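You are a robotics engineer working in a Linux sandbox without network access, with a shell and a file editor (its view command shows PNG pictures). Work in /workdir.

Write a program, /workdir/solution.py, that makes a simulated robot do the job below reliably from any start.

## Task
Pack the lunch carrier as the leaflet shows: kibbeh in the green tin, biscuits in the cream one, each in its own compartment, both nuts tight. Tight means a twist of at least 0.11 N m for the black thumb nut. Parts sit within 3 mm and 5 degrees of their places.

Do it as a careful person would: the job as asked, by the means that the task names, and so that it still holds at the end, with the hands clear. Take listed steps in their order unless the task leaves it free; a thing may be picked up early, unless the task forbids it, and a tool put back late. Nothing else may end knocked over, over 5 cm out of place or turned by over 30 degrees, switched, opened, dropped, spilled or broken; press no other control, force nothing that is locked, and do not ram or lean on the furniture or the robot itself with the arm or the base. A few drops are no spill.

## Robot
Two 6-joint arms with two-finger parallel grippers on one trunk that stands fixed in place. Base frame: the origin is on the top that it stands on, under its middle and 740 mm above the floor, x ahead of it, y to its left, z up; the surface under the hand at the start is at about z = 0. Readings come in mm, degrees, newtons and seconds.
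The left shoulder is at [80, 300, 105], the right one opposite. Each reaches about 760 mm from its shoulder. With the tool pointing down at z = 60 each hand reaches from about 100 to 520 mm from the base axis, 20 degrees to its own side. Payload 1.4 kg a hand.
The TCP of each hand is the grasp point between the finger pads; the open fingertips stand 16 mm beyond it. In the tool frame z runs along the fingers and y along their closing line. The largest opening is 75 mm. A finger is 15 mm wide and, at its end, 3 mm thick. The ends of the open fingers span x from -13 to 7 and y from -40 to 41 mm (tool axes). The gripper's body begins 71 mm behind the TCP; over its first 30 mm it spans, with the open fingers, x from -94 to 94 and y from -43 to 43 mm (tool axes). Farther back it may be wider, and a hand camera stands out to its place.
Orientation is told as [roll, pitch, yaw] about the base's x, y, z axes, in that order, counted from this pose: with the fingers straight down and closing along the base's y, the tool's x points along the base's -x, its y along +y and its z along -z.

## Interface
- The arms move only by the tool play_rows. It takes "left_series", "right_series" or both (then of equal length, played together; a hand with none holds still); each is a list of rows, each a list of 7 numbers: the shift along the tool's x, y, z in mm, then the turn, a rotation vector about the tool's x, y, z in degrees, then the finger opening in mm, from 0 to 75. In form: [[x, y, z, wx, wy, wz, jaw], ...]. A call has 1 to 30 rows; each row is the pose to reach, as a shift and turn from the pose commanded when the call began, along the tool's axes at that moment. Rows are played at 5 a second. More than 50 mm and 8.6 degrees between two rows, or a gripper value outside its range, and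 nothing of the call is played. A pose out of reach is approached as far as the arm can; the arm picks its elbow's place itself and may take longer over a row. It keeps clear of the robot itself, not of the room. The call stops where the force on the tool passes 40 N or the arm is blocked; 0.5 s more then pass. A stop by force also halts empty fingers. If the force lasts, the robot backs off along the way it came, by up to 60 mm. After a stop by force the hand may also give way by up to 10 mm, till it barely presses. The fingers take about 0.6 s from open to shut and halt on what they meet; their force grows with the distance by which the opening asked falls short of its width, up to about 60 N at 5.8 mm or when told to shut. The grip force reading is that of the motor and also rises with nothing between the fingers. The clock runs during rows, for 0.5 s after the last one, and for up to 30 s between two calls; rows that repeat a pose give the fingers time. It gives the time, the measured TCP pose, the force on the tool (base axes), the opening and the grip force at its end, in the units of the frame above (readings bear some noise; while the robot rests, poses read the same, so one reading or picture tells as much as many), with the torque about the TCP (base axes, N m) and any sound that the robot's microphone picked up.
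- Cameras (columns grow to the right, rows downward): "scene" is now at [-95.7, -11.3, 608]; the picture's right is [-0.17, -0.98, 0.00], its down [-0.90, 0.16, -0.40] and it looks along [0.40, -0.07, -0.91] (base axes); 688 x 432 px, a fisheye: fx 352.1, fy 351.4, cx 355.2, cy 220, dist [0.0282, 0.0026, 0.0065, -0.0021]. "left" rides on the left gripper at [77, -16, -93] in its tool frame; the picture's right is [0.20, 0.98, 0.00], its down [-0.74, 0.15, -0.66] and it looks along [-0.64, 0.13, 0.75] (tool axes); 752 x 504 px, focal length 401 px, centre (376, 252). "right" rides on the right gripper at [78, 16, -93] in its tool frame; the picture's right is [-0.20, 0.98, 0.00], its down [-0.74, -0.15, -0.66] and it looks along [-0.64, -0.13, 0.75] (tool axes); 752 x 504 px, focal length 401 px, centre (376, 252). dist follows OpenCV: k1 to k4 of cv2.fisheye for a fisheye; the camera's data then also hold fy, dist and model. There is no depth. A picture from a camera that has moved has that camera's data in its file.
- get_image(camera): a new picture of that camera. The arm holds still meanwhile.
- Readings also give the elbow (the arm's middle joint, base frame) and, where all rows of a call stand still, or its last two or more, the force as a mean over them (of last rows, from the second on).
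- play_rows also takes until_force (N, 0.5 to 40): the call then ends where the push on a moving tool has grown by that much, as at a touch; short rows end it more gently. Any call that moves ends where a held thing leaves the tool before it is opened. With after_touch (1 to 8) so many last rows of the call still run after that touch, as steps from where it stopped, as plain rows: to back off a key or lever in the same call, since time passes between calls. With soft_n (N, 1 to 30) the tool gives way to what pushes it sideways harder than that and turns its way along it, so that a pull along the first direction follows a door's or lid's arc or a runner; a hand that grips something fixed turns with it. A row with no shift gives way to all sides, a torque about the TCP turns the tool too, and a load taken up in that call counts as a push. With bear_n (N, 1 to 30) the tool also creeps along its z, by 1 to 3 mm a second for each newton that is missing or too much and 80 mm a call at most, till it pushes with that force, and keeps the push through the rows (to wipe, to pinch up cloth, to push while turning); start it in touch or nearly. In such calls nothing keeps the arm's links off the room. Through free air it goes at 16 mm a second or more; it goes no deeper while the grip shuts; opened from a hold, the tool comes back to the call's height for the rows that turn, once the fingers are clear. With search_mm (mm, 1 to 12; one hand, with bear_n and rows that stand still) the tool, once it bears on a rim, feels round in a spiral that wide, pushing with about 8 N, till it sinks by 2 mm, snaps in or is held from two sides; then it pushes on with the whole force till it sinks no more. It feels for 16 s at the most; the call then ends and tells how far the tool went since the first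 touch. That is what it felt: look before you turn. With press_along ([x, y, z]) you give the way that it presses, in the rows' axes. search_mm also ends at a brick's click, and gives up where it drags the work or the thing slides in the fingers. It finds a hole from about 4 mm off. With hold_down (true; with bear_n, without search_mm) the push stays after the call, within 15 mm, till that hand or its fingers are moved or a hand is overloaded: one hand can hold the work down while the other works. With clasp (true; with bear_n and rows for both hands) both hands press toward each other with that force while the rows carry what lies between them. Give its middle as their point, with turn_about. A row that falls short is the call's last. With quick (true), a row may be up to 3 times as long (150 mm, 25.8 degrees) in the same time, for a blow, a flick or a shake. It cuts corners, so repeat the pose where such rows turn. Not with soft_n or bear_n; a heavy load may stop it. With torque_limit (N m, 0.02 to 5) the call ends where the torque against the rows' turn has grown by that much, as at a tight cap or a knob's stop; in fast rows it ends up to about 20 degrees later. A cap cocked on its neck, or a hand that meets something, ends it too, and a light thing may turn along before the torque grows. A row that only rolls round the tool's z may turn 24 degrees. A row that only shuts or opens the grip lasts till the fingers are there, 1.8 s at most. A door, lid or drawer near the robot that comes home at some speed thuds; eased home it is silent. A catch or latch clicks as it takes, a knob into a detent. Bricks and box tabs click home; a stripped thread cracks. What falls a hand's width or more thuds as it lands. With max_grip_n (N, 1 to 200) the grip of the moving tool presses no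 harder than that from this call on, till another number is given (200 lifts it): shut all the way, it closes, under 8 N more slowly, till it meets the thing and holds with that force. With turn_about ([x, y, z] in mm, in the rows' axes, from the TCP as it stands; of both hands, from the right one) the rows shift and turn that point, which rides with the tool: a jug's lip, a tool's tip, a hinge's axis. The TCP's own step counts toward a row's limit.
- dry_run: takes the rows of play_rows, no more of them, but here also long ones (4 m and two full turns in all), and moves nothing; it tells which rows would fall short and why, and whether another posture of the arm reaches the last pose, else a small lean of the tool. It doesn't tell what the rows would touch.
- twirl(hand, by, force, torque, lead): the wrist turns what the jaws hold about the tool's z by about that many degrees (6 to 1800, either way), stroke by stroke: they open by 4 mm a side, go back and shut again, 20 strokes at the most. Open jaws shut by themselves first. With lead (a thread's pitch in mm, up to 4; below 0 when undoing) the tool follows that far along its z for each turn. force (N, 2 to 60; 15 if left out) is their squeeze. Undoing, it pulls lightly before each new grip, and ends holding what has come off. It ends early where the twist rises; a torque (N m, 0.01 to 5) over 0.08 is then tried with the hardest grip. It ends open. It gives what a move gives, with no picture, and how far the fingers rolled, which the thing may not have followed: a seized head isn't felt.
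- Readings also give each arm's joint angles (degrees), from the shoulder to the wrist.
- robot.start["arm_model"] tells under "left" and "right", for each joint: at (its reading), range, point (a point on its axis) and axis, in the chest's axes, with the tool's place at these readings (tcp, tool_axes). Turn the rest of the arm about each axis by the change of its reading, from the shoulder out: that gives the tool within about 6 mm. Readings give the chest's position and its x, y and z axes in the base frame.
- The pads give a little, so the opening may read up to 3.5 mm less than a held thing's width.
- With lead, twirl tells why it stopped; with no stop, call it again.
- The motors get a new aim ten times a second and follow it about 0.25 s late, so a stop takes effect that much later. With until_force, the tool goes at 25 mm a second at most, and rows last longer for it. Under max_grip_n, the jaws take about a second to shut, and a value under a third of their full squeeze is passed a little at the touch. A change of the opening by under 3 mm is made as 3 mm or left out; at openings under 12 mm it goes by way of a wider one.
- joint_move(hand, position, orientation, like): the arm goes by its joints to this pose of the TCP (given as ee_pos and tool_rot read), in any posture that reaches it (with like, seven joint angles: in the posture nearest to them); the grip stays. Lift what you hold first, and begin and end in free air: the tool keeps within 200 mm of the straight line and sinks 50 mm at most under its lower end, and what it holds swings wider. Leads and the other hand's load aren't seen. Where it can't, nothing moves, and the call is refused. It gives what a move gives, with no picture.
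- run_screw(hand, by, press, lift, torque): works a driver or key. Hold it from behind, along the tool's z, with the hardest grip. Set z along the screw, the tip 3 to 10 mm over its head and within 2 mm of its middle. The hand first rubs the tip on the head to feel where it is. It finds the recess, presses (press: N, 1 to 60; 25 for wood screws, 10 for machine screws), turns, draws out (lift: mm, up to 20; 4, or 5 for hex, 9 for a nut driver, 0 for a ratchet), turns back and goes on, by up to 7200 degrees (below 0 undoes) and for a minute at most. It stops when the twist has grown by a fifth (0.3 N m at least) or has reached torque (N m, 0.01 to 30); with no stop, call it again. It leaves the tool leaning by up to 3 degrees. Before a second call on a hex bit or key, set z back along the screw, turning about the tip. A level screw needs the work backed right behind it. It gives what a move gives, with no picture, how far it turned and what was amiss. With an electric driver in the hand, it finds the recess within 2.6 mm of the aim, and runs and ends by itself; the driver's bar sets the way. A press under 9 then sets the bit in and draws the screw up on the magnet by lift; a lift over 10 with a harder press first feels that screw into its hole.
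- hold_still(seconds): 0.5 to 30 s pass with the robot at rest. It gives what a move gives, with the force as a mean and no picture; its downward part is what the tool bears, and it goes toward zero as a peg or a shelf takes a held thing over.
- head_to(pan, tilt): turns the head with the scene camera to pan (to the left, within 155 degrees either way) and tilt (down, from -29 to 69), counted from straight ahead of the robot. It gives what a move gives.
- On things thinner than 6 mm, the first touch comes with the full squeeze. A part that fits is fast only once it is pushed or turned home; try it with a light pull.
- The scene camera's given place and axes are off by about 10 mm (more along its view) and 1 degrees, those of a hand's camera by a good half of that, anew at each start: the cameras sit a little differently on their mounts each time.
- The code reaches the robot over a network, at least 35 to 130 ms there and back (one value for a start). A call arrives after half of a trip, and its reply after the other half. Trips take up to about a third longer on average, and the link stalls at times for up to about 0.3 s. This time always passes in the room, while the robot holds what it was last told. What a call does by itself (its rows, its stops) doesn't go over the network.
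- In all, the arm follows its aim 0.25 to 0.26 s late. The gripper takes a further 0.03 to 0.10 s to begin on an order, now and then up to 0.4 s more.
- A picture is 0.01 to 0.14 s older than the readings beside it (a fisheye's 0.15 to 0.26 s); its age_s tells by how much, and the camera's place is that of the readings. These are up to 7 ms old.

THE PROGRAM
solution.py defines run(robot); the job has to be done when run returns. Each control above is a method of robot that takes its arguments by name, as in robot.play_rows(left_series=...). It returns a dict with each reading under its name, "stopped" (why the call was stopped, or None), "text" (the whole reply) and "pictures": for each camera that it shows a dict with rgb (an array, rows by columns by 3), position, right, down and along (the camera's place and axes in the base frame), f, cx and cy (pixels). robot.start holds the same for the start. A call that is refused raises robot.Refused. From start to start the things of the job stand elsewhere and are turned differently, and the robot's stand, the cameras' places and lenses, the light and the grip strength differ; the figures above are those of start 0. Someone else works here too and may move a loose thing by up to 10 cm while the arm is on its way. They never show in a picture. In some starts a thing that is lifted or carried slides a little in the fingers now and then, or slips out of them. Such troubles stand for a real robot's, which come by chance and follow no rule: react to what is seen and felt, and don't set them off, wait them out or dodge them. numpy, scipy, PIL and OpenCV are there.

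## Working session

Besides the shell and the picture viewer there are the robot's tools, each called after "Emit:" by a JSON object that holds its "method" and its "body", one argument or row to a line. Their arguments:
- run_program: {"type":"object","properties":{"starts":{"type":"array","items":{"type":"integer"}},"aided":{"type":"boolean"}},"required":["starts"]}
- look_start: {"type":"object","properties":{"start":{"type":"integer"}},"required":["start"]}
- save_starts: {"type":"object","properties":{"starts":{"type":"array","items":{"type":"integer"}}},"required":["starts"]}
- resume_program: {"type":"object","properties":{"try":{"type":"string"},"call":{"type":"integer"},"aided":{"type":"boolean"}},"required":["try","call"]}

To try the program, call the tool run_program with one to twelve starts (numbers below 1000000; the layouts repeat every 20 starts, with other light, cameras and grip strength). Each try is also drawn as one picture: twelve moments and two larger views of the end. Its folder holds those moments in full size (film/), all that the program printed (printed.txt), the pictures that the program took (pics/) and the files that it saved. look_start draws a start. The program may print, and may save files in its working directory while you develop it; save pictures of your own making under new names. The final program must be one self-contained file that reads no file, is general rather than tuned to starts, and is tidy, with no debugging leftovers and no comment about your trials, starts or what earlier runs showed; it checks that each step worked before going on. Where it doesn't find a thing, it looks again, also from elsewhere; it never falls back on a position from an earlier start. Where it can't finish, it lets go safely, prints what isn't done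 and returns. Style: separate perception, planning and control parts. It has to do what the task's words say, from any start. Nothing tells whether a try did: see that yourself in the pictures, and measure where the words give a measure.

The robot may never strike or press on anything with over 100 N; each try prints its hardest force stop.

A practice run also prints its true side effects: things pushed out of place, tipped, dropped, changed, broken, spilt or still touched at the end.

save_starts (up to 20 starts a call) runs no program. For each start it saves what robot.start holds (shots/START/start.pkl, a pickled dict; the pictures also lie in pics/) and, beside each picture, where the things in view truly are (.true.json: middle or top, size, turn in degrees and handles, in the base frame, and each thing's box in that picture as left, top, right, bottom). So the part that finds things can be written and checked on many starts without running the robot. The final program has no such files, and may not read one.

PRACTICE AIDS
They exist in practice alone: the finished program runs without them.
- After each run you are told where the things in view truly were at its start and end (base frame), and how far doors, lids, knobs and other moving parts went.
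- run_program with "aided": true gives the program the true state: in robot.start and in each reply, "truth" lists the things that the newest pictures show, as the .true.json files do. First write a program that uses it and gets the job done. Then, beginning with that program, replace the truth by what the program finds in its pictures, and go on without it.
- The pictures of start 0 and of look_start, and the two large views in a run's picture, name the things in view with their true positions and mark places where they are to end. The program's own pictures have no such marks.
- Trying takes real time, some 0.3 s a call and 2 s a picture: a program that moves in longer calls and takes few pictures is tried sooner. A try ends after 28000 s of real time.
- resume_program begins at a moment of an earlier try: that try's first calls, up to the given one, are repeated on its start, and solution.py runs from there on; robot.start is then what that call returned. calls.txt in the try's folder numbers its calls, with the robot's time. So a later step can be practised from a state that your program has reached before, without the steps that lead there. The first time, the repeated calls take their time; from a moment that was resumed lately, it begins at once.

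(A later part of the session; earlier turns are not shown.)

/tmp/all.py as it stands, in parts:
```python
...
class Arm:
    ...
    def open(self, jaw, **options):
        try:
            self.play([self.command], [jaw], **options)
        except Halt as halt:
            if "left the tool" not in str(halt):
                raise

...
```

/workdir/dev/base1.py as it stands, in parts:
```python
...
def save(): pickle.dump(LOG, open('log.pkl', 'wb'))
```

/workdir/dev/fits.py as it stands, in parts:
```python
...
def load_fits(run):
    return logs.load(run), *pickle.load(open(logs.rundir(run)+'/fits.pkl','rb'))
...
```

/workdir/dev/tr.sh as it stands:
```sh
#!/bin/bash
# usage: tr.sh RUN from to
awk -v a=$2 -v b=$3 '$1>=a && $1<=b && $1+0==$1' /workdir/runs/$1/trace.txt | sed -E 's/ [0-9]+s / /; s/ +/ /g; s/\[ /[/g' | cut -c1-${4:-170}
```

```bash
cd /workdir; sed -n 290,600p src/h_job.py; cat dev/tail.py
```

```text
        if arm.hold is not None:
            shapes.append((self.scene.held.shape, arm.pose @ arm.hold))
        elif arm.squeeze > 1:
            arm.open(min(arm.gap + 8, 75))
        tops = [thing.top for thing in self.scene.near(arm.pose[:3, 3], 30, self.scene.held) + [self.scene.lost] if thing]
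        height = max(tops, default=30) + 8 - min(shape.lowest(pose) for shape, pose in shapes)
        while height > 0 and arm.kinematics.margin(arm.calibration.joints_for(shift(z=height) @ arm.pose)) < 0:
            height -= 5
        if height > 0:
            arm.rise(height)
        if arm.hold is not None:
            try:
                self.check_hold(arm)
            except Trouble:
                if not arm.feels(HANDLING[self.scene.held.kind]) or arm.squeeze < 1:
                    self.scene.lost, self.scene.held, arm.hold = self.scene.held, None, None

    def let_go(self, arm):
        thing = self.scene.held
        thing.pose = arm.pose @ arm.hold
        thing.doubt = doubt_of([3, 3, 2, 2, 2, 2])
        arm.hold = self.scene.held = None
        arm.open(HANDLING[thing.kind].release)

    def set_down(self, arm):
        """Puts the held thing on a free spot of the table."""
        thing = self.scene.held
        pose = self.planner.stopover(arm.side, thing, arm.hold)[1]
        if pose is None:
            raise Trouble(f"there is no place to put the {thing.kind.name} down")
        tool = pose @ inverse(arm.hold)
        with self.crew.attempt(arm, tool):
            self.crew.reach(arm, shift(z=45) @ tool)
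            self.check_hold(arm)
            tool = shift(z=thing.shape.lowest(pose) - thing.shape.lowest(tool @ arm.hold)) @ tool
            arm.move(shift(z=16) @ tool)
            arm.descend(tool, 2.0)
        self.let_go(arm)
        arm.open(HANDLING[thing.kind].opening)
        self.scene.loose.append(thing)
        arm.move(shift(z=45) @ tool)


# ======================================================================================
# The job: the nuts
# ======================================================================================

class Fastener:
    """Runs the nuts down their posts and tightens them.

    One nut alone would lever the handle over the lid's edge, so the first waits just above its seat till
    the second bears. The torques are those beyond the wrist's friction, in N m; TIGHT is half as much
    again as is asked, and less than it takes to turn the packed carrier on the table.
    """

    PITCH = 1.0
    SNUG, TIGHT = 0.07, 0.17
    NEAR = 1.45

    def __init__(self, crew, packer):
        self.crew, self.packer = crew, packer
        self.scene, self.planner = crew.scene, crew.planner
        self.turns = collections.Counter()
        self.arm = self.seat = self.threading = self.home = self.lags = None

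    @property
    def height(self):
        """How far the nut stands above its seat, going by the turns it was given."""
        return THREAD_START - NUT_SEAT - self.PITCH * self.turns[self.seat]

    @property
    def place(self):
        return self.seat.thing.pose[:3, 3].copy()

    @property
    def grasped(self):
        """The pose of a nut that is in the middle of the fingers."""
        return self.arm.pose @ inverse(self.threading.grasp)

    def tool_at(self, place, yaw):
        return upright(place, yaw) @ self.threading.grasp

    def measure(self, swing=0.0):
        """Finds the nut anew, and tells how far the carrier, which may have swung round it, has turned."""
        carrier = self.scene.carrier
        heading = yaw_of(carrier.frame.pose)
        self.seat.pose = shift(*self.seat.pose[:2, 3], NUT_SEAT + max(self.height, 0))
        carrier.loosen()
        carrier.allow_swing(self.place, swing)
        self.packer.measure_carrier(self.arm.look())
        return wrap(yaw_of(carrier.frame.pose) - heading)

    @contextlib.contextmanager
    def hand_round(self, seat):
        """Has the open fingers round a nut for the time being."""
        self.scene.carrier.loosen()
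        self.seat, self.threading = seat, self.planner.threading(seat.thing)
        if self.threading is None:
            raise Failure("neither arm can turn one of the nuts")
        self.arm = self.crew.arms[self.threading.side]
        with self.crew.attempt(self.arm):
            self.approach()
            yield
        self.arm.rise(26)

    def approach(self):
        """Lowers the open fingers round the nut, and learns how the arm lags at both ends of a stroke."""
        arm, yaws = self.arm, self.threading.yaws
        self.crew.reach(arm, shift(z=26) @ self.tool_at(self.place, yaws[0]), HANDLING[NUT].release + 2)
        self.measure()
        arm.descend(shift(z=10) @ self.tool_at(self.place, yaws[0]), 4.0)
        self.measure()
        self.home = self.place
        if arm.descend(self.tool_at(self.home, yaws[0])) > 3:
            raise Trouble("the fingers do not get round the nut")
        self.lags = []
        for way in (yaws[1:], yaws[-2::-1]):
            arm.sweep([self.tool_at(self.home, yaw) for yaw in way], arm.lag)
            self.lags.append(arm.lag)
            if apart(arm.command, arm.reading, 5, 1.5):
                raise Trouble("the fingers rub on the carrier")
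        self.measure()

    def twist(self, yaws, torque):
        """One stroke there and back; True if the nut resisted with this torque or took the carrier along."""
        reached = self.stroke(yaws, torque)
        self.arm.open(HANDLING[NUT].release)
        self.swing_back()
        return self.measure(6.0 if self.height < self.NEAR else 0.0) < -5 or reached

    def stroke(self, yaws, torque):
        """Grips the nut and turns it through some yaws; True if its twist reached the torque.

        The stroke also draws the light carrier back to where it stood, so that it does not wander.
        """
        arm, start = self.arm, self.place
        if length((self.grasped[:3, 3] - start) * [1, 1, 0.6]) > 1.2:
            arm.move(self.tool_at(start, yaws[0]))
        if not arm.grip(HANDLING[NUT]):
            raise Trouble("the fingers missed the nut")
        gripped = self.grasped
        start[2] = gripped[2, 3]
        angle = yaws[0] - yaws[-1]
        drift = (start - self.home) * [1, 1, 0]
        end = start - unit(drift) * min(length(drift), angle / 40) - UP * self.PITCH * angle / 360
        poses = [self.tool_at(place, yaw) for place, yaw in zip(np.linspace(start, end, len(yaws)), yaws)]
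        try:
            arm.sweep(poses[1:], self.lags[0], torque_limit=torque)
        except Halt as halt:
            if "torque" not in str(halt):
                raise
            return True
        finally:
            self.turns[self.seat] += wrap(yaw_of(gripped) - yaw_of(self.grasped)) / 360
        return False

    def swing_back(self):
        start, first = self.grasped, self.threading.yaws[0]
        angle = wrap(first - yaw_of(start))
        way = np.linspace([*start[:3, 3], first - angle], [*self.place, first], int(abs(angle) / STROKE_STEP) + 3)
        self.arm.sweep([self.tool_at(row[:3], row[3]) for row in way[1:]], self.lags[1])

    def run_down(self, seat, leave=-np.inf):
        """Turns a nut till it stands so far above its seat, or bears on the handle."""
        with self.hand_round(seat):
            self.turn_down(leave)

    def turn_down(self, leave):
        snugs = 0
        while self.height > leave and snugs < (1 if self.height < self.NEAR else 3):
            if self.height < -5:
                raise Failure("a nut turns on and on without bearing")
            snugs = snugs + 1 if self.twist(self.threading.yaws, self.SNUG) else 0

    def tighten(self, seat, loose):
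        """Twists a nut in short, slow strokes till it resists twice in a row; a loose one is run down first.

        Tells whether it was tight already.
        """
        with self.hand_round(seat):
            if loose:
                self.turn_down(-np.inf)
            yielded = resisted = 0
            while resisted < 2:
                if yielded > 15:
                    raise Trouble("a nut does not get tight")
                reached = self.twist(self.threading.yaws[0] - np.arange(0, 22, 3), self.TIGHT)
                yielded, resisted = (yielded, resisted + 1) if reached else (yielded + 1, 0)
        return not loose and yielded == 0


# ======================================================================================
# The job as a whole
# ======================================================================================

class Job:
    PATIENCE = 20

    def __init__(self, robot):
        self.scene = Scene()
        self.crew = Crew(robot, self.scene)
        self.lookout = Lookout(robot, self.crew)
        self.packer = Packer(self.crew, self.lookout)
        self.fastener = Fastener(self.crew, self.packer)
        self.fastened = False

    def do(self):
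        self.persist(self.lookout.begin)
        self.pack()
        self.fasten()
        self.persist(self.crew.park)

    def pack(self):
        seats = self.scene.carrier.seats
        for number, seat in enumerate(seats, 1):
            self.persist(self.packer.fill, seat.kind, sum(later.kind is seat.kind for later in seats[number:]))

    def fasten(self):
        """Tightens the nuts by turns, till one is found to have stayed tight."""
        first, second = (seat for seat in self.scene.carrier.seats if seat.kind is NUT)
        self.persist(self.fastener.run_down, first, Fastener.NEAR)
        self.persist(self.fastener.run_down, second)
        self.persist(self.fastener.tighten, first, True)
        for seat in (second, first) * 3:
            if self.persist(self.fastener.tighten, seat, False):
                self.fastened = True
                return
        raise Failure("each nut comes loose as the other is tightened")

    def persist(self, step, *arguments):
        """Runs a step, and after each trouble recovers and runs it again."""
        for _ in range(self.PATIENCE):
            try:
                return step(*arguments)
            except Trouble as trouble:
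                reason = str(trouble)
                with contextlib.suppress(Trouble):
                    self.recover(trouble)
        raise Failure(reason)

    def recover(self, trouble):
        for arm in self.crew.arms.values():
            self.packer.back_off(arm)
        if self.scene.carrier and (self.scene.held is None or isinstance(trouble, Astray)):
            self.lookout.survey()

    def give_up(self):
        """Puts down what is held, and takes the hands away."""
        for arm in self.crew.arms.values():
            for _ in range(3):
                with contextlib.suppress(Trouble):
                    self.packer.back_off(arm)
                    if arm.hold is not None:
                        self.packer.set_down(arm)
                    self.crew.park(arm.side)
                    break

    def undone(self):
        carrier = self.scene.carrier
        left = [f"{len(carrier.free_seats(kind)) if carrier else kind.count} x {kind.name} not packed"
                for kind in KINDS[1:] if carrier is None or carrier.free_seats(kind)]
        return left + ([] if self.fastened else ["nuts not tightened"])


def run(robot):
    job = Job(robot)
    try:
        job.do()
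    except Failure as failure:
        job.give_up()
        print(f"Stopped, as {failure}. Not done: {', '.join(job.undone()) or 'taking the hands clear'}.")
    else:
        print("The lunch carrier is packed and both nuts are tight.")

# ---------------- development only ----------------
import pickle, time, traceback, sys
np.set_printoptions(suppress=True, precision=1, linewidth=200)
class Logged:
    def __init__(s, robot):
        s._r = robot; s.start = robot.start; s.Refused = robot.Refused; s.log = [dict(call='start', kw={}, out=s._strip(robot.start))]; s.truth = robot.start.get('truth'); s.time = 0
    def _strip(s, o):
        o = dict(o); o.pop('text', None) if not o.get('stopped') else None
        if o.get('pictures'): o['pictures'] = {k: {a: b for a, b in p.items() if a != 'rgb'} for k, p in o['pictures'].items()}
        return o
    def __getattr__(s, name):
        f = getattr(s._r, name)
        def call(**kw):
            try: o = f(**kw)
            except s._r.Refused as e:
                s.log.append(dict(call=name, kw=kw, refused=str(e))); trace('REFUSED', e); raise
            for p in (o.get('pictures') or {}).values(): p['call'] = len(s.log)
            s.log.append(dict(call=name, kw=kw, out=s._strip(o))); s.time = o.get('time_s', s.time)
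            if o.get('truth'): s.truth = o['truth']
            odd = {k: v for k, v in o.items() if v and (k in ('stopped', 'heard') or 'reach' in k)}
            if odd: trace('!!', odd)
            return o
        return call
    def things(s, name):
        t = s.truth or []; t = t['things'] if isinstance(t, dict) else t
        return [x for x in t if name in x['name']]
TRACE = open('trace.txt', 'w'); FITS = []; T0 = time.time()
def trace(*a): print(len(R.log)-1, f'{R.time:.0f}s', *a, file=TRACE, flush=True)
import base64
TN = {'frame': 'frame', 'green tin': 'enamel', 'cream tin': 'enamel', 'lid': 'lid', 'handle': 'handle', 'kibbeh': 'kibbeh', 'biscuit': 'biscuit', 'nut': 'nut'}
def versus(t):
    c = [x for x in R.things(TN[t.kind.name])]
    if not c: return f'{t.kind.name} {t.middle} t{tilt_of(t.pose):.0f}'
    x = min(c, key=lambda x: length(x['centre']-t.middle))
    return f"{t.kind.name} err{t.middle-x['centre']}" + ('' if t.kind.round else f" y{wrap(yaw_of(t.pose)-x['yaw'],180):.1f}") + f" t{tilt_of(t.pose):.1f}/{x['tilt']}"
_pinit = Picture.__init__
def _pi(self, shot, *a, **k): _pinit(self, shot, *a, **k); self.call = shot.get('call', 0)
Picture.__init__ = _pi
_fit = fit
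def fit(picture, things, doubt, others=()):
    before = [t.pose for t in things]; r = _fit(picture, things, doubt, others); who = sys._getframe(1).f_code.co_name
    if isinstance(things[0].kind, Kind):
        hand = picture.distortion is None
        FITS.append(dict(call=picture.call, who=who, pose=picture.pose, tool=picture.blockers[0][1] if hand else None, gap=2*picture.blockers[0][0].solids[0].corners[:, 1].min() if hand else 0, kinds=[t.kind.name for t in things], before=before,
                         after=[t.pose for t in things], others=[(t.kind.name, t.pose) for t in others], doubt=doubt, match=r.match, evidence=r.evidence))
        if who == 'fit_swung': FITS[-1]['who'] = who = sys._getframe(2).f_code.co_name; who = FITS[-1]['who'] = sys._getframe(3).f_code.co_name if who == 'refit' else who
        if hand and who not in ('observe', '<listcomp>', 'merit') and (who != 'identify' or r.overall > .45): trace(f' fit{len(FITS)-1}', who, f'm{r.overall:.2f}', versus(things[0]), *([versus(things[-1])] if len(things) > 1 else []))
    return r
def traced(cls, name, after=None, before=None):
    f = getattr(cls, name)
    def g(self, *a, **k):
        if before: trace(name, before(self, *a, **k))
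        try: r = f(self, *a, **k)
        except Exception as e:
            if not getattr(e, 'told', 0): trace('TROUBLE' if isinstance(e, Trouble) else 'ERROR', name, repr(e)[:300]); e.told = 1
            raise
        if after: trace(name, after(self, r, *a, **k))
        return r
    setattr(cls, name, g)
def snap(name):
    j = JOB[0]; car = j.scene.carrier
    SNAPS[len(R.log)-1] = dict(name=name, arms={s: dict(errors=a.calibration.errors, mount=a.calibration.mount, command=a.command, jaw=a.jaw, hold=a.hold) for s, a in j.crew.arms.items()}, head=j.lookout.head_error,
        loose=[(t.kind.name, t.pose, t.doubt) for t in j.scene.loose], held=j.scene.held and (j.scene.held.kind.name, j.scene.held.pose, None), clutter=j.scene.clutter,
        frame=car and car.frame.pose, seats=car and [(s.pose, s.thing is not None) for s in car.seats])
    return name
SNAPS = {}; JOB = []
_jinit = Job.__init__
def _ji(self, robot): _jinit(self, robot); JOB.append(self)
Job.__init__ = _ji
traced(Lookout, 'take_stock', lambda s, r, p: '; '.join(versus(t) for t in s.scene.things))
traced(Lookout, 'search', None, lambda s, k: k.name)
traced(Adjustment, 'observe', lambda s, r, c, *a: f'{c.side} {r} {c.errors}')
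traced(Packer, 'advance', None, lambda s, k: snap(k.name))
traced(Packer, 'choose', lambda s, r, t, j: f'{r.side} lean{180-tilt_of(r.thing.pose@r.grasp):.0f} cost{r.cost:.1f} at{r.thing.middle}')
traced(Packer, 'seat', None, lambda s, arm, seat, goal: f'{seat.pose[:3,3]} heading{yaw_of(goal@inverse(arm.hold)@pose_of(TOOL_DOWN)):.0f}')
traced(Packer, 'set_down', None, lambda s, arm: '')
traced(Arm, 'descend', lambda s, r, goal, *a: f'left {r:.1f} err{nudge_between(goal, s.pose)}')
traced(Arm, 'rub', lambda s, r, goal: f'{r} err{nudge_between(goal, s.pose)}')
traced(Packer, 'insert', lambda s, r, arm, seat, seated: f'{r} {untwist(inverse(seat.pose)@s.scene.carrier.local(s.scene.held.pose))[:3]}')
traced(Arm, 'grip', lambda s, r, h: f'jaw{s.jaw} gap{s.gap} f{s.squeeze}')
traced(Fastener, 'measure', lambda s, r, *a: f'h{s.height:.2f} y{r:.1f} z{s.place[2]:.1f} off{(inverse(s.seat.thing.pose)@s.arm.pose@inverse(s.threading.grasp))[:3,3]} ' + ' '.join(f"{x['name'][:5]}{x['centre']}y{x['yaw']}" for n in ('nut', 'frame') for x in R.things(n) if n != 'nut' or length(x['centre']-s.seat.thing.middle) < 20))
traced(Fastener, 'stroke', lambda s, r, yaws, torque: f"{r} {torque} M{R.log[-1]['out'][s.arm.side+'_moment']} F{R.log[-1]['out'][s.arm.side+'_force']}")
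traced(Fastener, 'approach', lambda s, r: f'{s.arm.side} lean{180-tilt_of(s.threading.grasp):.0f} x{len(s.threading.yaws)} lags {s.lags[0]} {s.lags[1]}', lambda s: snap('fasten'))
def restore(job, text):
    S = pickle.loads(base64.b64decode(text)); KN = {k.name: k for k in KINDS}; sc = job.scene
    sc.clutter = S['clutter']; sc.loose = [Thing(KN[k], T, d) for k, T, d in S['loose']]; sc.held = S['held'] and Thing(KN[S['held'][0]], S['held'][1]); sc.carrier = Carrier(Thing(FRAME, S['frame']))
    for seat, (T, full) in zip(sc.carrier.seats, S['seats']): seat.pose = T; seat.thing = Thing(seat.kind, T) if full else None
    sc.carrier.loosen(); job.lookout.head_error = S['head']
    for s, a in job.crew.arms.items():
        x = S['arms'][s]; a.calibration.errors = x['errors']; a.calibration.mount = x['mount']; a.command = x['command']; a.jaw = x['jaw']; a.hold = x['hold']
traced(Carrier, 'accept', lambda s, r, seat, t: f'{r} {untwist(inverse(seat.pose)@s.local(t.pose))}')
def relative(sc): return untwist(inverse(shift(z=LID_TOP if sc.held.kind is HANDLE else 0))@sc.carrier.local(sc.held.pose))
traced(Scene, 'cross_check', lambda s, r, *a: f'{r} rel{relative(s)} frame y{yaw_of(s.carrier.frame.pose):.1f}', lambda s, *a: f'rel{relative(s)} frame y{yaw_of(s.carrier.frame.pose):.1f}')
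traced(Packer, 'call_observer', lambda s, r, arm: r and f'{r.side} at{r.pose[:3,3]} holder{arm.pose[:3,3]} q{r.joints}')
traced(Lookout, 'search_carrier', None, lambda s, k: k.name)
traced(Job, 'recover', None, lambda s, t: repr(t)[:150])
traced(Job, 'give_up', None, lambda s: '')
traced(Fastener, 'tighten', lambda s, r, *a: f'{r}')
_run = run
def run(robot):
    global R
    R = Logged(robot)
    try: (globals().get('experiment') or _run)(R)
    except Exception: trace(traceback.format_exc()[-900:]); print(traceback.format_exc()[-300:])
    finally:
        trace(f'END real {time.time()-T0:.0f}s cpu {time.process_time():.0f}s'); pickle.dump(R.log, open('log.pkl', 'wb')); pickle.dump((FITS, SNAPS), open('fits.pkl', 'wb'))
```

```bash
cd /workdir; cat dev/fits.py dev/brief.sh dev/tq.sh dev/mkresume.py; ls runs | tail -15; dev/tq.sh 042_start67 755 800 170 | head -40; ls runs/042_start67/pics | tail -60 | tr '\n' ' '
```

```text
# usage: fits.py RUN cols N.. (overlay of logged fits; Nb = before the fit; Nf = full picture)
exec(open('/workdir/dev/dataset.py').read())
KN={k.name:k for k in KINDS}
def load_fits(run):
    return logs.load(run), *pickle.load(open(logs.rundir(run)+'/fits.pkl','rb'))
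def revive(L,f,key='after'):
    p=list(L[f['call']]['out']['pictures'].values())[-1]; d=dict(p,rgb=logs.rgb(p))
    pic=Picture(d,f['pose']) if f['tool'] is None else Picture(dict(d,cx=d['cx']-.5,cy=d['cy']-.5),f['pose'],[(finger_shape(round(f['gap'])),f['tool'])])
    return pic,[Thing(KN[k],T) for k,T in zip(f['kinds'],f[key])],[Thing(KN[k],T) for k,T in f['others']]
if __name__=='__main__' and sys.argv[0].endswith('fits.py'):
    L,F,S=load_fits(sys.argv[1]); cols=int(sys.argv[2]); ims=[]; n=len(sys.argv)-3
    for a in sys.argv[3:]:
        f=F[int(a.rstrip('bf'))]; pic,th,ot=revive(L,f,'before' if 'b' in a else 'after')
        ims.append(overlay(pic,th,ot,crop='f' not in a,size=(1300/cols,min(1300/cols*.75,900/((n+cols-1)//cols)))))
    sheet(ims,cols,sys.argv[3:])
#!/bin/bash
# usage: brief.sh RUNPREFIX [w] : troubles, stops and failed insertions of each try
for d in /workdir/runs/$1*; do echo "== $(basename $d) inserts ok $(grep -c 'insert True' $d/trace.txt) $(grep END $d/trace.txt)"
grep -E "TROUBLE|ERROR|!!|call_observer None|cross_check False|insert False|accept False|FAILURE|Traceback| rub | search" $d/trace.txt | grep -v "torque" | sed -E "s/ [0-9]+s / /; s/ +/ /g; s/\[ /[/g; s/; the commanded pose.*//; s/approached as far as the arm can//" | cut -c1-${2:-130}; done
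#!/bin/bash
# like tr.sh, but only the best of consecutive fits by the same caller on the same picture
/workdir/dev/tr.sh $1 $2 $3 300 | python -c "
import sys,re
W=int('${4:-150}'); prev=None
def out(p):
    if p: print(p[2][:W])
for l in sys.stdin:
    l=l.rstrip(); m=re.match(r'(\d+) fit\d+ (\w+) m([\d.]+) (\w+)',l)
    if m and m[2] in ('follow_held',):
        key=(m[1],m[2],m[4])
        if prev and prev[0]==key: prev=max(prev,(key,float(m[3]),l),key=lambda x:x[1])
        else: out(prev); prev=(key,float(m[3]),l)
    elif m and m[2]=='identify' and '${5:-}'=='': pass
    else: out(prev); prev=None; print(l[:W])
out(prev)"
# usage: mkresume.py RUN [call] exp.py : builds solution.py with SNAP embedded; lists snapshots without a call
import sys,pickle,base64,os,numpy as np
F,S=pickle.load(open(f'/workdir/runs/{sys.argv[1]}/fits.pkl','rb'))
if len(sys.argv)<3: print([(k,v['name']) for k,v in S.items()]); sys.exit()
s=S[int(sys.argv[2])]; s['clutter']=s['clutter'].astype(np.float32)
open('/tmp/res.py','w').write(f"\nSNAP = {base64.b64encode(pickle.dumps(s))!r}\n"+open(sys.argv[3]).read()); os.system('cd /workdir; ./mk.sh /tmp/res.py')
039_start58
040_start56
041_start56
042_start60
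042_start62
042_start66
042_start67
042_start68
042_start69
042_start71
042_start73
042_start74
042_start75
042_start76
042_start77
756 fit502 measure m0.81 frame err[-0.1 4.3 -0.4] y-1.4 t0.4/0 lid err[1.6 4.6 -1. ] t0.1/0
756 accept True [-0.2 0.6 -0.6 0.5 0.2 -0.7]
757 advance handle
757 choose right lean24 cost3.6 at[311.9 -481.2 32.2]
760 fit503 examine m0.76 handle err[-0.7 -1.7 -2.5] y-0.7 t0.7/0
760 fit504 examine m0.67 handle err[-0.7 -1.4 -3.3] y-0.8 t1.1/0
760 fit505 examine m0.75 handle err[-0.8 -2.2 -3. ] y-0.6 t0.9/0
760 fit506 examine m0.67 handle err[-0.8 -0.7 -4.8] y-1.2 t4.3/0
760 fit507 examine m0.72 handle err[-1.2 -5.4 -5.1] y-0.0 t4.0/0
760 choose right lean24 cost3.1 at[314.3 -484.7 32.5]
763 fit508 examine m0.73 handle err[-0.3 -0.6 -2.3] y-0.8 t0.6/0
763 fit509 examine m0.63 handle err[-0.4 -1.6 -2.6] y-0.8 t2.0/0
763 fit510 examine m0.72 handle err[-0.4 -1.3 -2.8] y-0.7 t1.2/0
763 fit511 examine m0.61 handle err[-0.5 -2.1 -2.8] y-0.8 t2.7/0
763 fit512 examine m0.68 handle err[-0.7 -3.7 -4.1] y-0.5 t3.8/0
773 descend left 0.1 err[0.6 -0.4 0.1 -0.2 0. 0.1]
774 grip jaw0 gap14.8 f56.6
777 fit515 follow_held m0.78 handle err[1.6 3.4 0.7] y-0.7 t1.1/1
777 seat [0. 0. 92.] heading180
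778 !! {'stopped': 'stopped in row 18 (right hand): the held thing left the tool; the commanded pose is now the measured one'}
778 TROUBLE seat Halt('stopped in row 18 (right hand): the held thing left the tool; the commanded pose is now the measured one')
778 recover Halt('stopped in row 18 (right hand): the held thing left the tool; the commanded pose is now the measured one')
782 search_carrier handle
785 fit517 measure m0.70 frame err[0.9 2.1 0.5] y-1.2 t0.2/0 lid err[1.8 1.8 0. ] t0.6/0
785 take_stock nut err[-1.5 -1. -2.7] t0.0/0; nut err[-0.3 2.4 -0.6] t1.6/0; handle err[-38.7 1.6 12.5] y-3.6 t2.0/94; frame err[0.9 1.9 0. ] y-1.2 t0.0/0; green tin err[
785 advance handle
785 choose right lean24 cost5.5 at[290.3 -331.4 29.5]
789 fit528 examine m0.42 handle err[-29. -8.2 3.3] y0.2 t1.4/94
789 fit529 examine m0.41 handle err[-22.1 -10.3 -3. ] y-3.1 t2.4/94
789 fit530 examine m0.37 handle err[-34.6 -6.1 7.7] y-2.3 t4.0/94
789 fit531 examine m0.39 handle err[-25. -9.9 -0.6] y-3.9 t3.9/94
789 fit532 examine m0.41 handle err[-32.4 -8.2 5.7] y-0.6 t6.8/94
789 TROUBLE advance Trouble('the handle is not where it was')
789 recover Trouble('the handle is not where it was')
791 take_stock nut err[-1.5 -1. -2.7] t0.0/0; nut err[-0.3 2.4 -0.6] t1.6/0; frame err[1.5 2.6 0. ] y-0.6 t0.0/0; green tin err[0.6 2.6 0. ] y0.4 t0.0/0; kibbeh [276.8 -1
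791 advance handle
791 search handle
834_left.json 834_left.png 838_right.json 838_right.png 841_scene.json 841_scene.png 842_scene.json 842_scene.png 845_scene.json 845_scene.png 848_scene.json 848_scene.png 853_right.json 853_right.png 857_left.json 857_left.png 861_right.json 861_right.png 866_left.json 866_left.png 869_left.json 869_left.png 873_right.json 873_right.png 878_left.json 878_left.png 882_right.json 882_right.png 886_left.json 886_left.png 890_left.json 890_left.png 893_left.json 893_left.png 898_right.json 898_right.png 901_right.json 901_right.png 906_left.json 906_left.png 910_right.json 910_right.png 914_left.json 914_left.png 918_left.json 918_left.png 923_right.json 923_right.png 927_left.json 927_left.png 931_right.json 931_right.png 935_left.json 935_left.png 940_right.json 940_right.png 944_left.json 944_left.png 948_right.json 948_right.png 
```

```bash
cd /workdir; ls runs/042_start67/pics | grep -E "^(78|79)" | grep png | tr '\n' ' '; ls runs/042_start73/ runs/042_start73/film; cat dev/dataset.py | head -60; python - <<'E'
from PIL import Image
import glob
f=sorted(glob.glob('/workdir/runs/042_start67/pics/78*.png')); print(f)
a=Image.open([x for x in f if 'scene' in x][0]); b=Image.open(f[-1]).rotate(180)
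im=Image.new('RGB',(a.width+b.width,b.height)); im.paste(a,(0,0)); im.paste(b,(a.width,0)); im.save('/tmp/a.png')
E
```

```text
780_right.png 786_right.png 792_right.png runs/042_start73/:
calls.txt
film
film.png
fits.pkl
log.pkl
pics
printed.txt
solution.py
trace.txt

runs/042_start73/film:
00_0s.png
01_59s.png
02_117s.png
03_205s.png
04_371s.png
05_604s.png
06_1005s.png
07_1131s.png
08_1177s.png
09_1323s.png
10_1641s.png
11_1928s.png
exec(open('/workdir/dev/core.py').read())
def rd(o,s): a=o[s+'_tool_rot']; return pose_of(about_z(a[2])@about_y(a[1])@about_x(a[0])@TOOL_DOWN,o[s+'_ee_pos'])
def blockers(o):
    out=[(MAST,np.eye(4)),(STANDS,np.eye(4))]
    for s in SIDES:
        k=Kinematics(s); T=rd(o,s); out+=[(arm_shape(k,k.solve(T)),np.eye(4)),(HAND,T),(finger_shape(75),T)]
    return out
TN={'frame':'frame','green tin':'enamel','cream tin':'enamel','lid':'lid','handle':'handle','kibbeh':'kibbeh','biscuit':'biscuit','nut':'nut'}
def truth_of(kind,tr,pic=None):
    ts=[t for t in tr if TN[kind.name] in t['name']]
    if 'tin' in kind.name:
        ts=sorted(ts,key=lambda t:t['centre'][0])
        if len(ts)==2: ts=[ts[kind.name!='green tin']]
        elif ts: ts=ts if (ts[0]['centre'][0]<330)==(kind.name=='green tin') else []
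    return ts
def start_pics(ids):
    for s in ids:
        st=pickle.load(open(f'/workdir/shots/{s}/start.pkl','rb')); yield s,Picture(st['pictures']['scene'],None,blockers(st)),json.load(open(f'/workdir/shots/{s}/pics/000_scene.true.json'))['things']
['/workdir/runs/042_start67/pics/780_right.png', '/workdir/runs/042_start67/pics/786_right.png']Traceback (most recent call last):
  File "<stdin>", line 4, in <module>
IndexError: list index out of range
```

View /tmp/a.png

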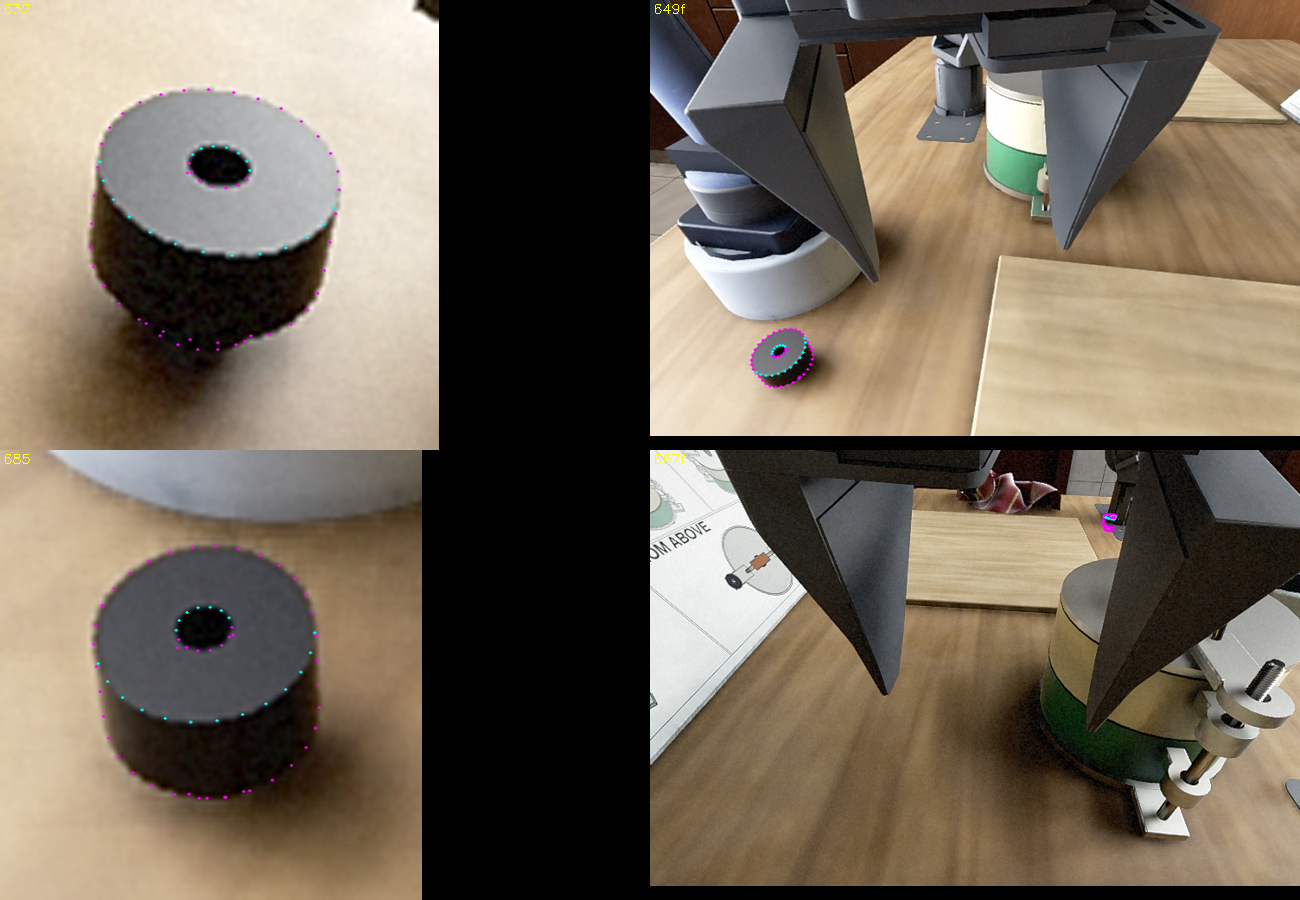

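```bash
cd /workdir; ls runs/042_start67/pics | grep -E "^(77|78|79)" | grep png | tr '\n' ' '; python - <<'E'
exec(open('/workdir/dev/fits.py').read().split("if __name__")[0])
L,F,S=load_fits('042_start67')
from PIL import Image
def P(n):
    p=list(L[n]['out']['pictures'].values())[-1]; return logs.rgb(p)
calls=[i for i in range(778,len(L)) if L[i].get('call')=='get_image']; print([(i,L[i]['kw']['camera'][0]) for i in calls][:16])
a=Image.fromarray(np.uint8(P(782))); b=Image.fromarray(np.uint8(P(789))).rotate(180)
im=Image.new('RGB',(a.width+b.width,b.height)); im.paste(a,(0,0)); im.paste(b,(a.width,0)); im.save('/tmp/a.png')
tr=L[789]['out']['truth']; tr=tr['things'] if isinstance(tr,dict) else tr
print([t for t in tr if 'handle' in t['name']])
E
```

```text
777_right.png 780_right.png 786_right.png 792_right.png [(780, 'r'), (782, 's'), (785, 'l'), (789, 'r'), (791, 's'), (792, 's'), (795, 's'), (798, 's'), (803, 'r'), (807, 'l'), (811, 'r'), (815, 'l'), (818, 'l'), (822, 'r'), (826, 'l'), (830, 'r')]
[{'name': 'carrying handle', 'centre': [329.0, -333.0, 17.0], 'size': [178.0, 22.0, 54.0], 'yaw': 2.0, 'tilt': 94, 'foot_top_z': [4.0, 30.0]}]
```

View /tmp/a.png

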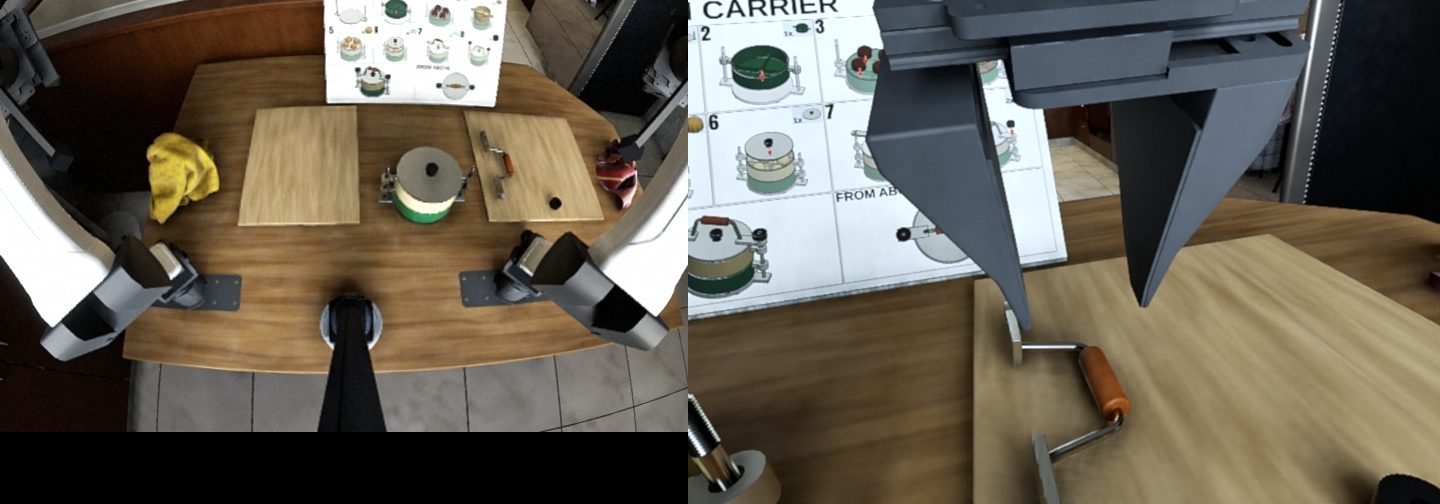

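View /workdir/runs/042_start73/film.png

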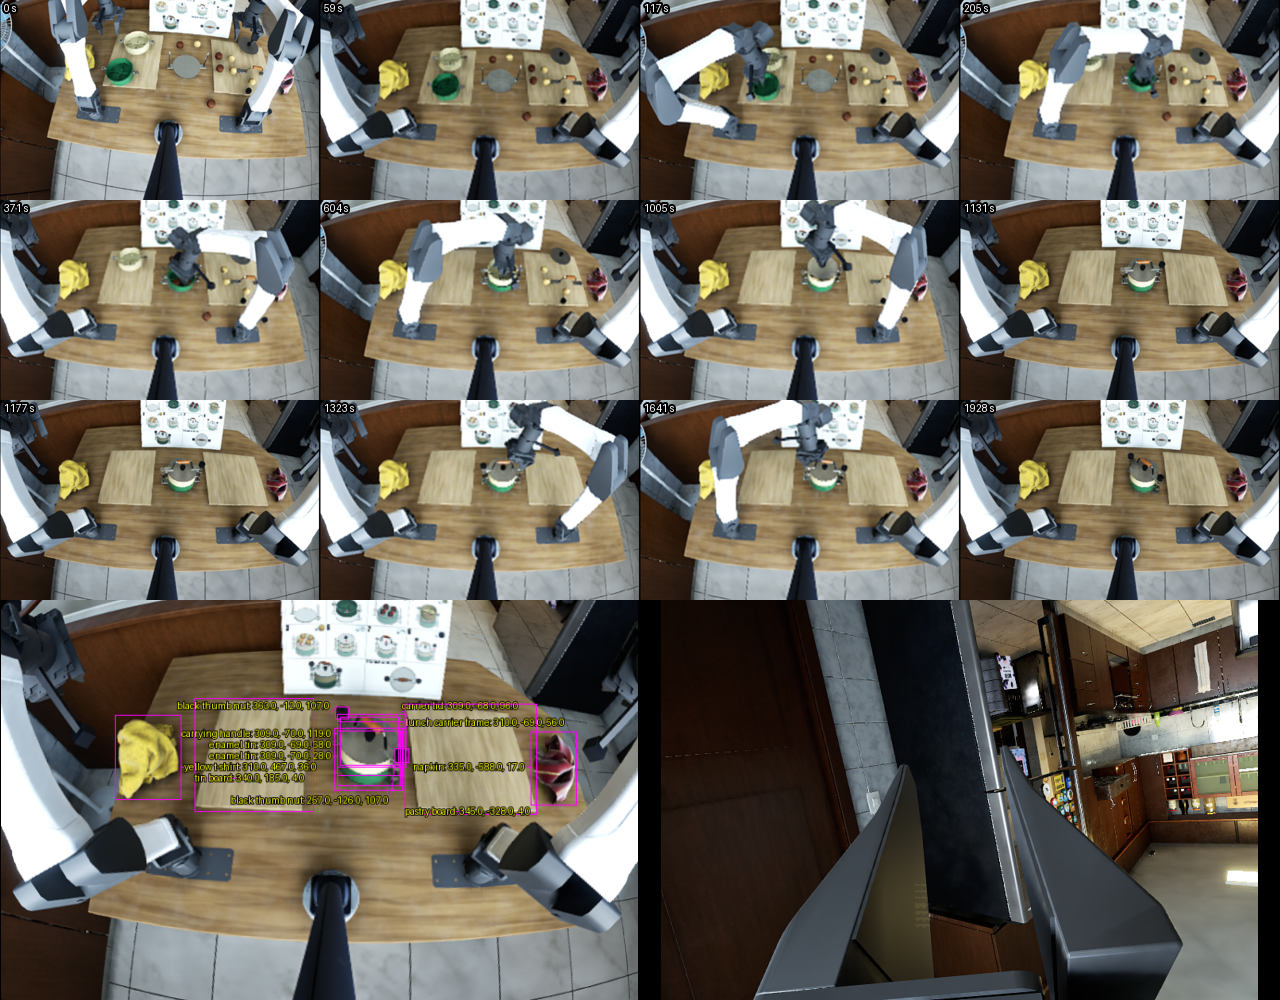

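```bash
cd /workdir; cat dev/fast.py; for r in 73 75 76; do python dev/fast.py 042_start$r 0.3 | cut -c1-150; done
```

```text
# usage: fast.py RUN [from] : one line per stroke of the fastening
import sys,re,glob
d=glob.glob(f'/workdir/runs/{sys.argv[1]}*')[0]; lo=float(sys.argv[2]) if len(sys.argv)>2 else 99; st=None
for l in open(d+'/trace.txt'):
    w=l.split(None,3)
    if len(w)<4: continue
    if w[2]=='approach' and 'lean' in l: print(w[0],'approach',w[3][:18])
    if w[2]=='tighten': print(w[0],'tighten',w[3].strip())
    if w[2]=='stroke': st=w[3].strip()
    if w[2]=='measure' and st and w[3][0]=='h':
        m=re.match(r'h(\S+) y(\S+)',w[3]); fr=re.search(r'lunch\[(.*?)\]y(\S+)',l); nut=re.search(r'black\[(.*?)\]y(\S+)',l)
        if float(m[1])<lo: print(' ',w[0],re.sub(r' F\[.*','',st),'h',m[1],'turn',m[2],'frame',fr and (fr[1]+' y'+fr[2]),'nut',nut and nut[2])
        st=None
962 approach right lean15 x16 l
1081 approach left lean15 x16 la
  1199 False 0.07 M[-0.19, -0.24, 0.07] h 0.21 turn -0.2 frame 317.0, -64.0, 56.0 y-99.0 nut 173.0
  1205 True 0.07 M[-0.1, 0.11, -0.02] h 0.06 turn 0.2 frame 317.0, -64.0, 56.0 y-99.0 nut 120.0
1224 approach right lean15 x16 l
  1243 True 0.07 M[0.21, 0.0, -0.06] h 0.22 turn -3.4 frame 319.0, -71.0, 56.0 y-107.0 nut -90.0
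  1250 False 0.17 M[-0.09, -0.13, 0.15] h 0.17 turn -0.6 frame 319.0, -71.0, 56.0 y-108.0 nut -110.0
  1257 True 0.17 M[0.1, 0.0, -0.03] h 0.15 turn -0.9 frame 319.0, -72.0, 56.0 y-109.0 nut -116.0
  1264 False 0.17 M[-0.31, 0.1, 0.25] h 0.10 turn -9.1 frame 327.0, -68.0, 56.0 y-118.0 nut -135.0
1265 tighten False
1284 approach left lean15 x11 la
  1291 True 0.17 M[-0.15, -0.23, -0.1] h 0.06 turn -0.6 frame 326.0, -68.0, 56.0 y-118.0 nut 102.0
  1298 True 0.17 M[0.42, 0.02, 0.08] h 0.01 turn -14.7 frame 309.0, -70.0, 56.0 y-133.0 nut 86.0
1299 tighten True
961 approach right lean15 x16 l
1072 approach left lean15 x16 la
  1188 False 0.07 M[-0.22, 0.36, 0.05] h 0.21 turn 0.4 frame 256.0, 105.0, 56.0 y-91.0 nut -21.0
  1195 True 0.07 M[-0.31, -0.01, -0.03] h 0.05 turn -0.1 frame 256.0, 105.0, 56.0 y-91.0 nut -78.0
1213 approach left lean15 x11 la
  1258 False 0.17 M[-0.27, 0.0, 0.16] h 0.24 turn -0.2 frame 256.0, 104.0, 56.0 y-91.0 nut -153.0
  1264 False 0.17 M[-0.27, -0.32, 0.13] h 0.18 turn -4.3 frame 259.0, 106.0, 56.0 y-95.0 nut -173.0
  1271 True 0.17 M[-0.47, -0.1, 0.03] h 0.14 turn -8.7 frame 267.0, 111.0, 56.0 y-103.0 nut 171.0
  1278 True 0.17 M[0.2, 0.13, -0.06] h 0.13 turn 0.5 frame 267.0, 111.0, 56.0 y-103.0 nut 168.0
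1279 tighten False
1297 approach left lean15 x16 la
  1303 True 0.17 M[0.39, 0.27, 0.04] h 0.03 turn -6.9 frame 260.0, 107.0, 56.0 y-110.0 nut -97.0
  1310 True 0.17 M[0.38, 0.13, 0.07] h -0.01 turn -14.6 frame 243.0, 104.0, 56.0 y-125.0 nut -112.0
1311 tighten True
992 approach right lean15 x16 l
1113 approach left lean15 x16 la
  1226 False 0.07 M[0.3, 0.22, 0.06] h 0.19 turn -0.3 frame 212.0, -52.0, 56.0 y91.0 nut 76.0
  1233 True 0.07 M[-0.28, 0.24, -0.02] h 0.01 turn 0.5 frame 212.0, -52.0, 56.0 y91.0 nut 10.0
1253 approach right lean15 x16 l
  1273 False 0.07 M[0.24, -0.13, 0.07] h 0.21 turn -1.1 frame 210.0, -56.0, 56.0 y86.0 nut 9.0
  1280 True 0.07 M[-0.27, 0.49, -0.06] h 0.21 turn -0.4 frame 210.0, -56.0, 56.0 y86.0 nut 6.0
  1287 False 0.17 M[-0.08, -0.14, 0.16] h 0.15 turn -1.0 frame 211.0, -57.0, 56.0 y85.0 nut -13.0
  1294 False 0.17 M[0.0, 0.18, 0.21] h 0.10 turn -1.1 frame 210.0, -57.0, 56.0 y84.0 nut -33.0
  1301 True 0.17 M[-0.13, 0.0, -0.04] h 0.09 turn -2.1 frame 211.0, -59.0, 56.0 y82.0 nut -35.0
  1308 True 0.17 M[-0.19, 0.4, -0.16] h 0.08 turn -0.4 frame 212.0, -59.0, 56.0 y82.0 nut -38.0
1309 tighten False
1327 approach left lean15 x16 la
  1334 True 0.17 M[-0.1, -0.07, -0.1] h 0.00 turn -0.8 frame 211.0, -60.0, 56.0 y80.0 nut -1.0
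  1341 True 0.17 M[-0.34, 0.06, -0.15] h 0.00 turn -1.4 frame 211.0, -60.0, 56.0 y79.0 nut -2.0
1342 tighten True
```

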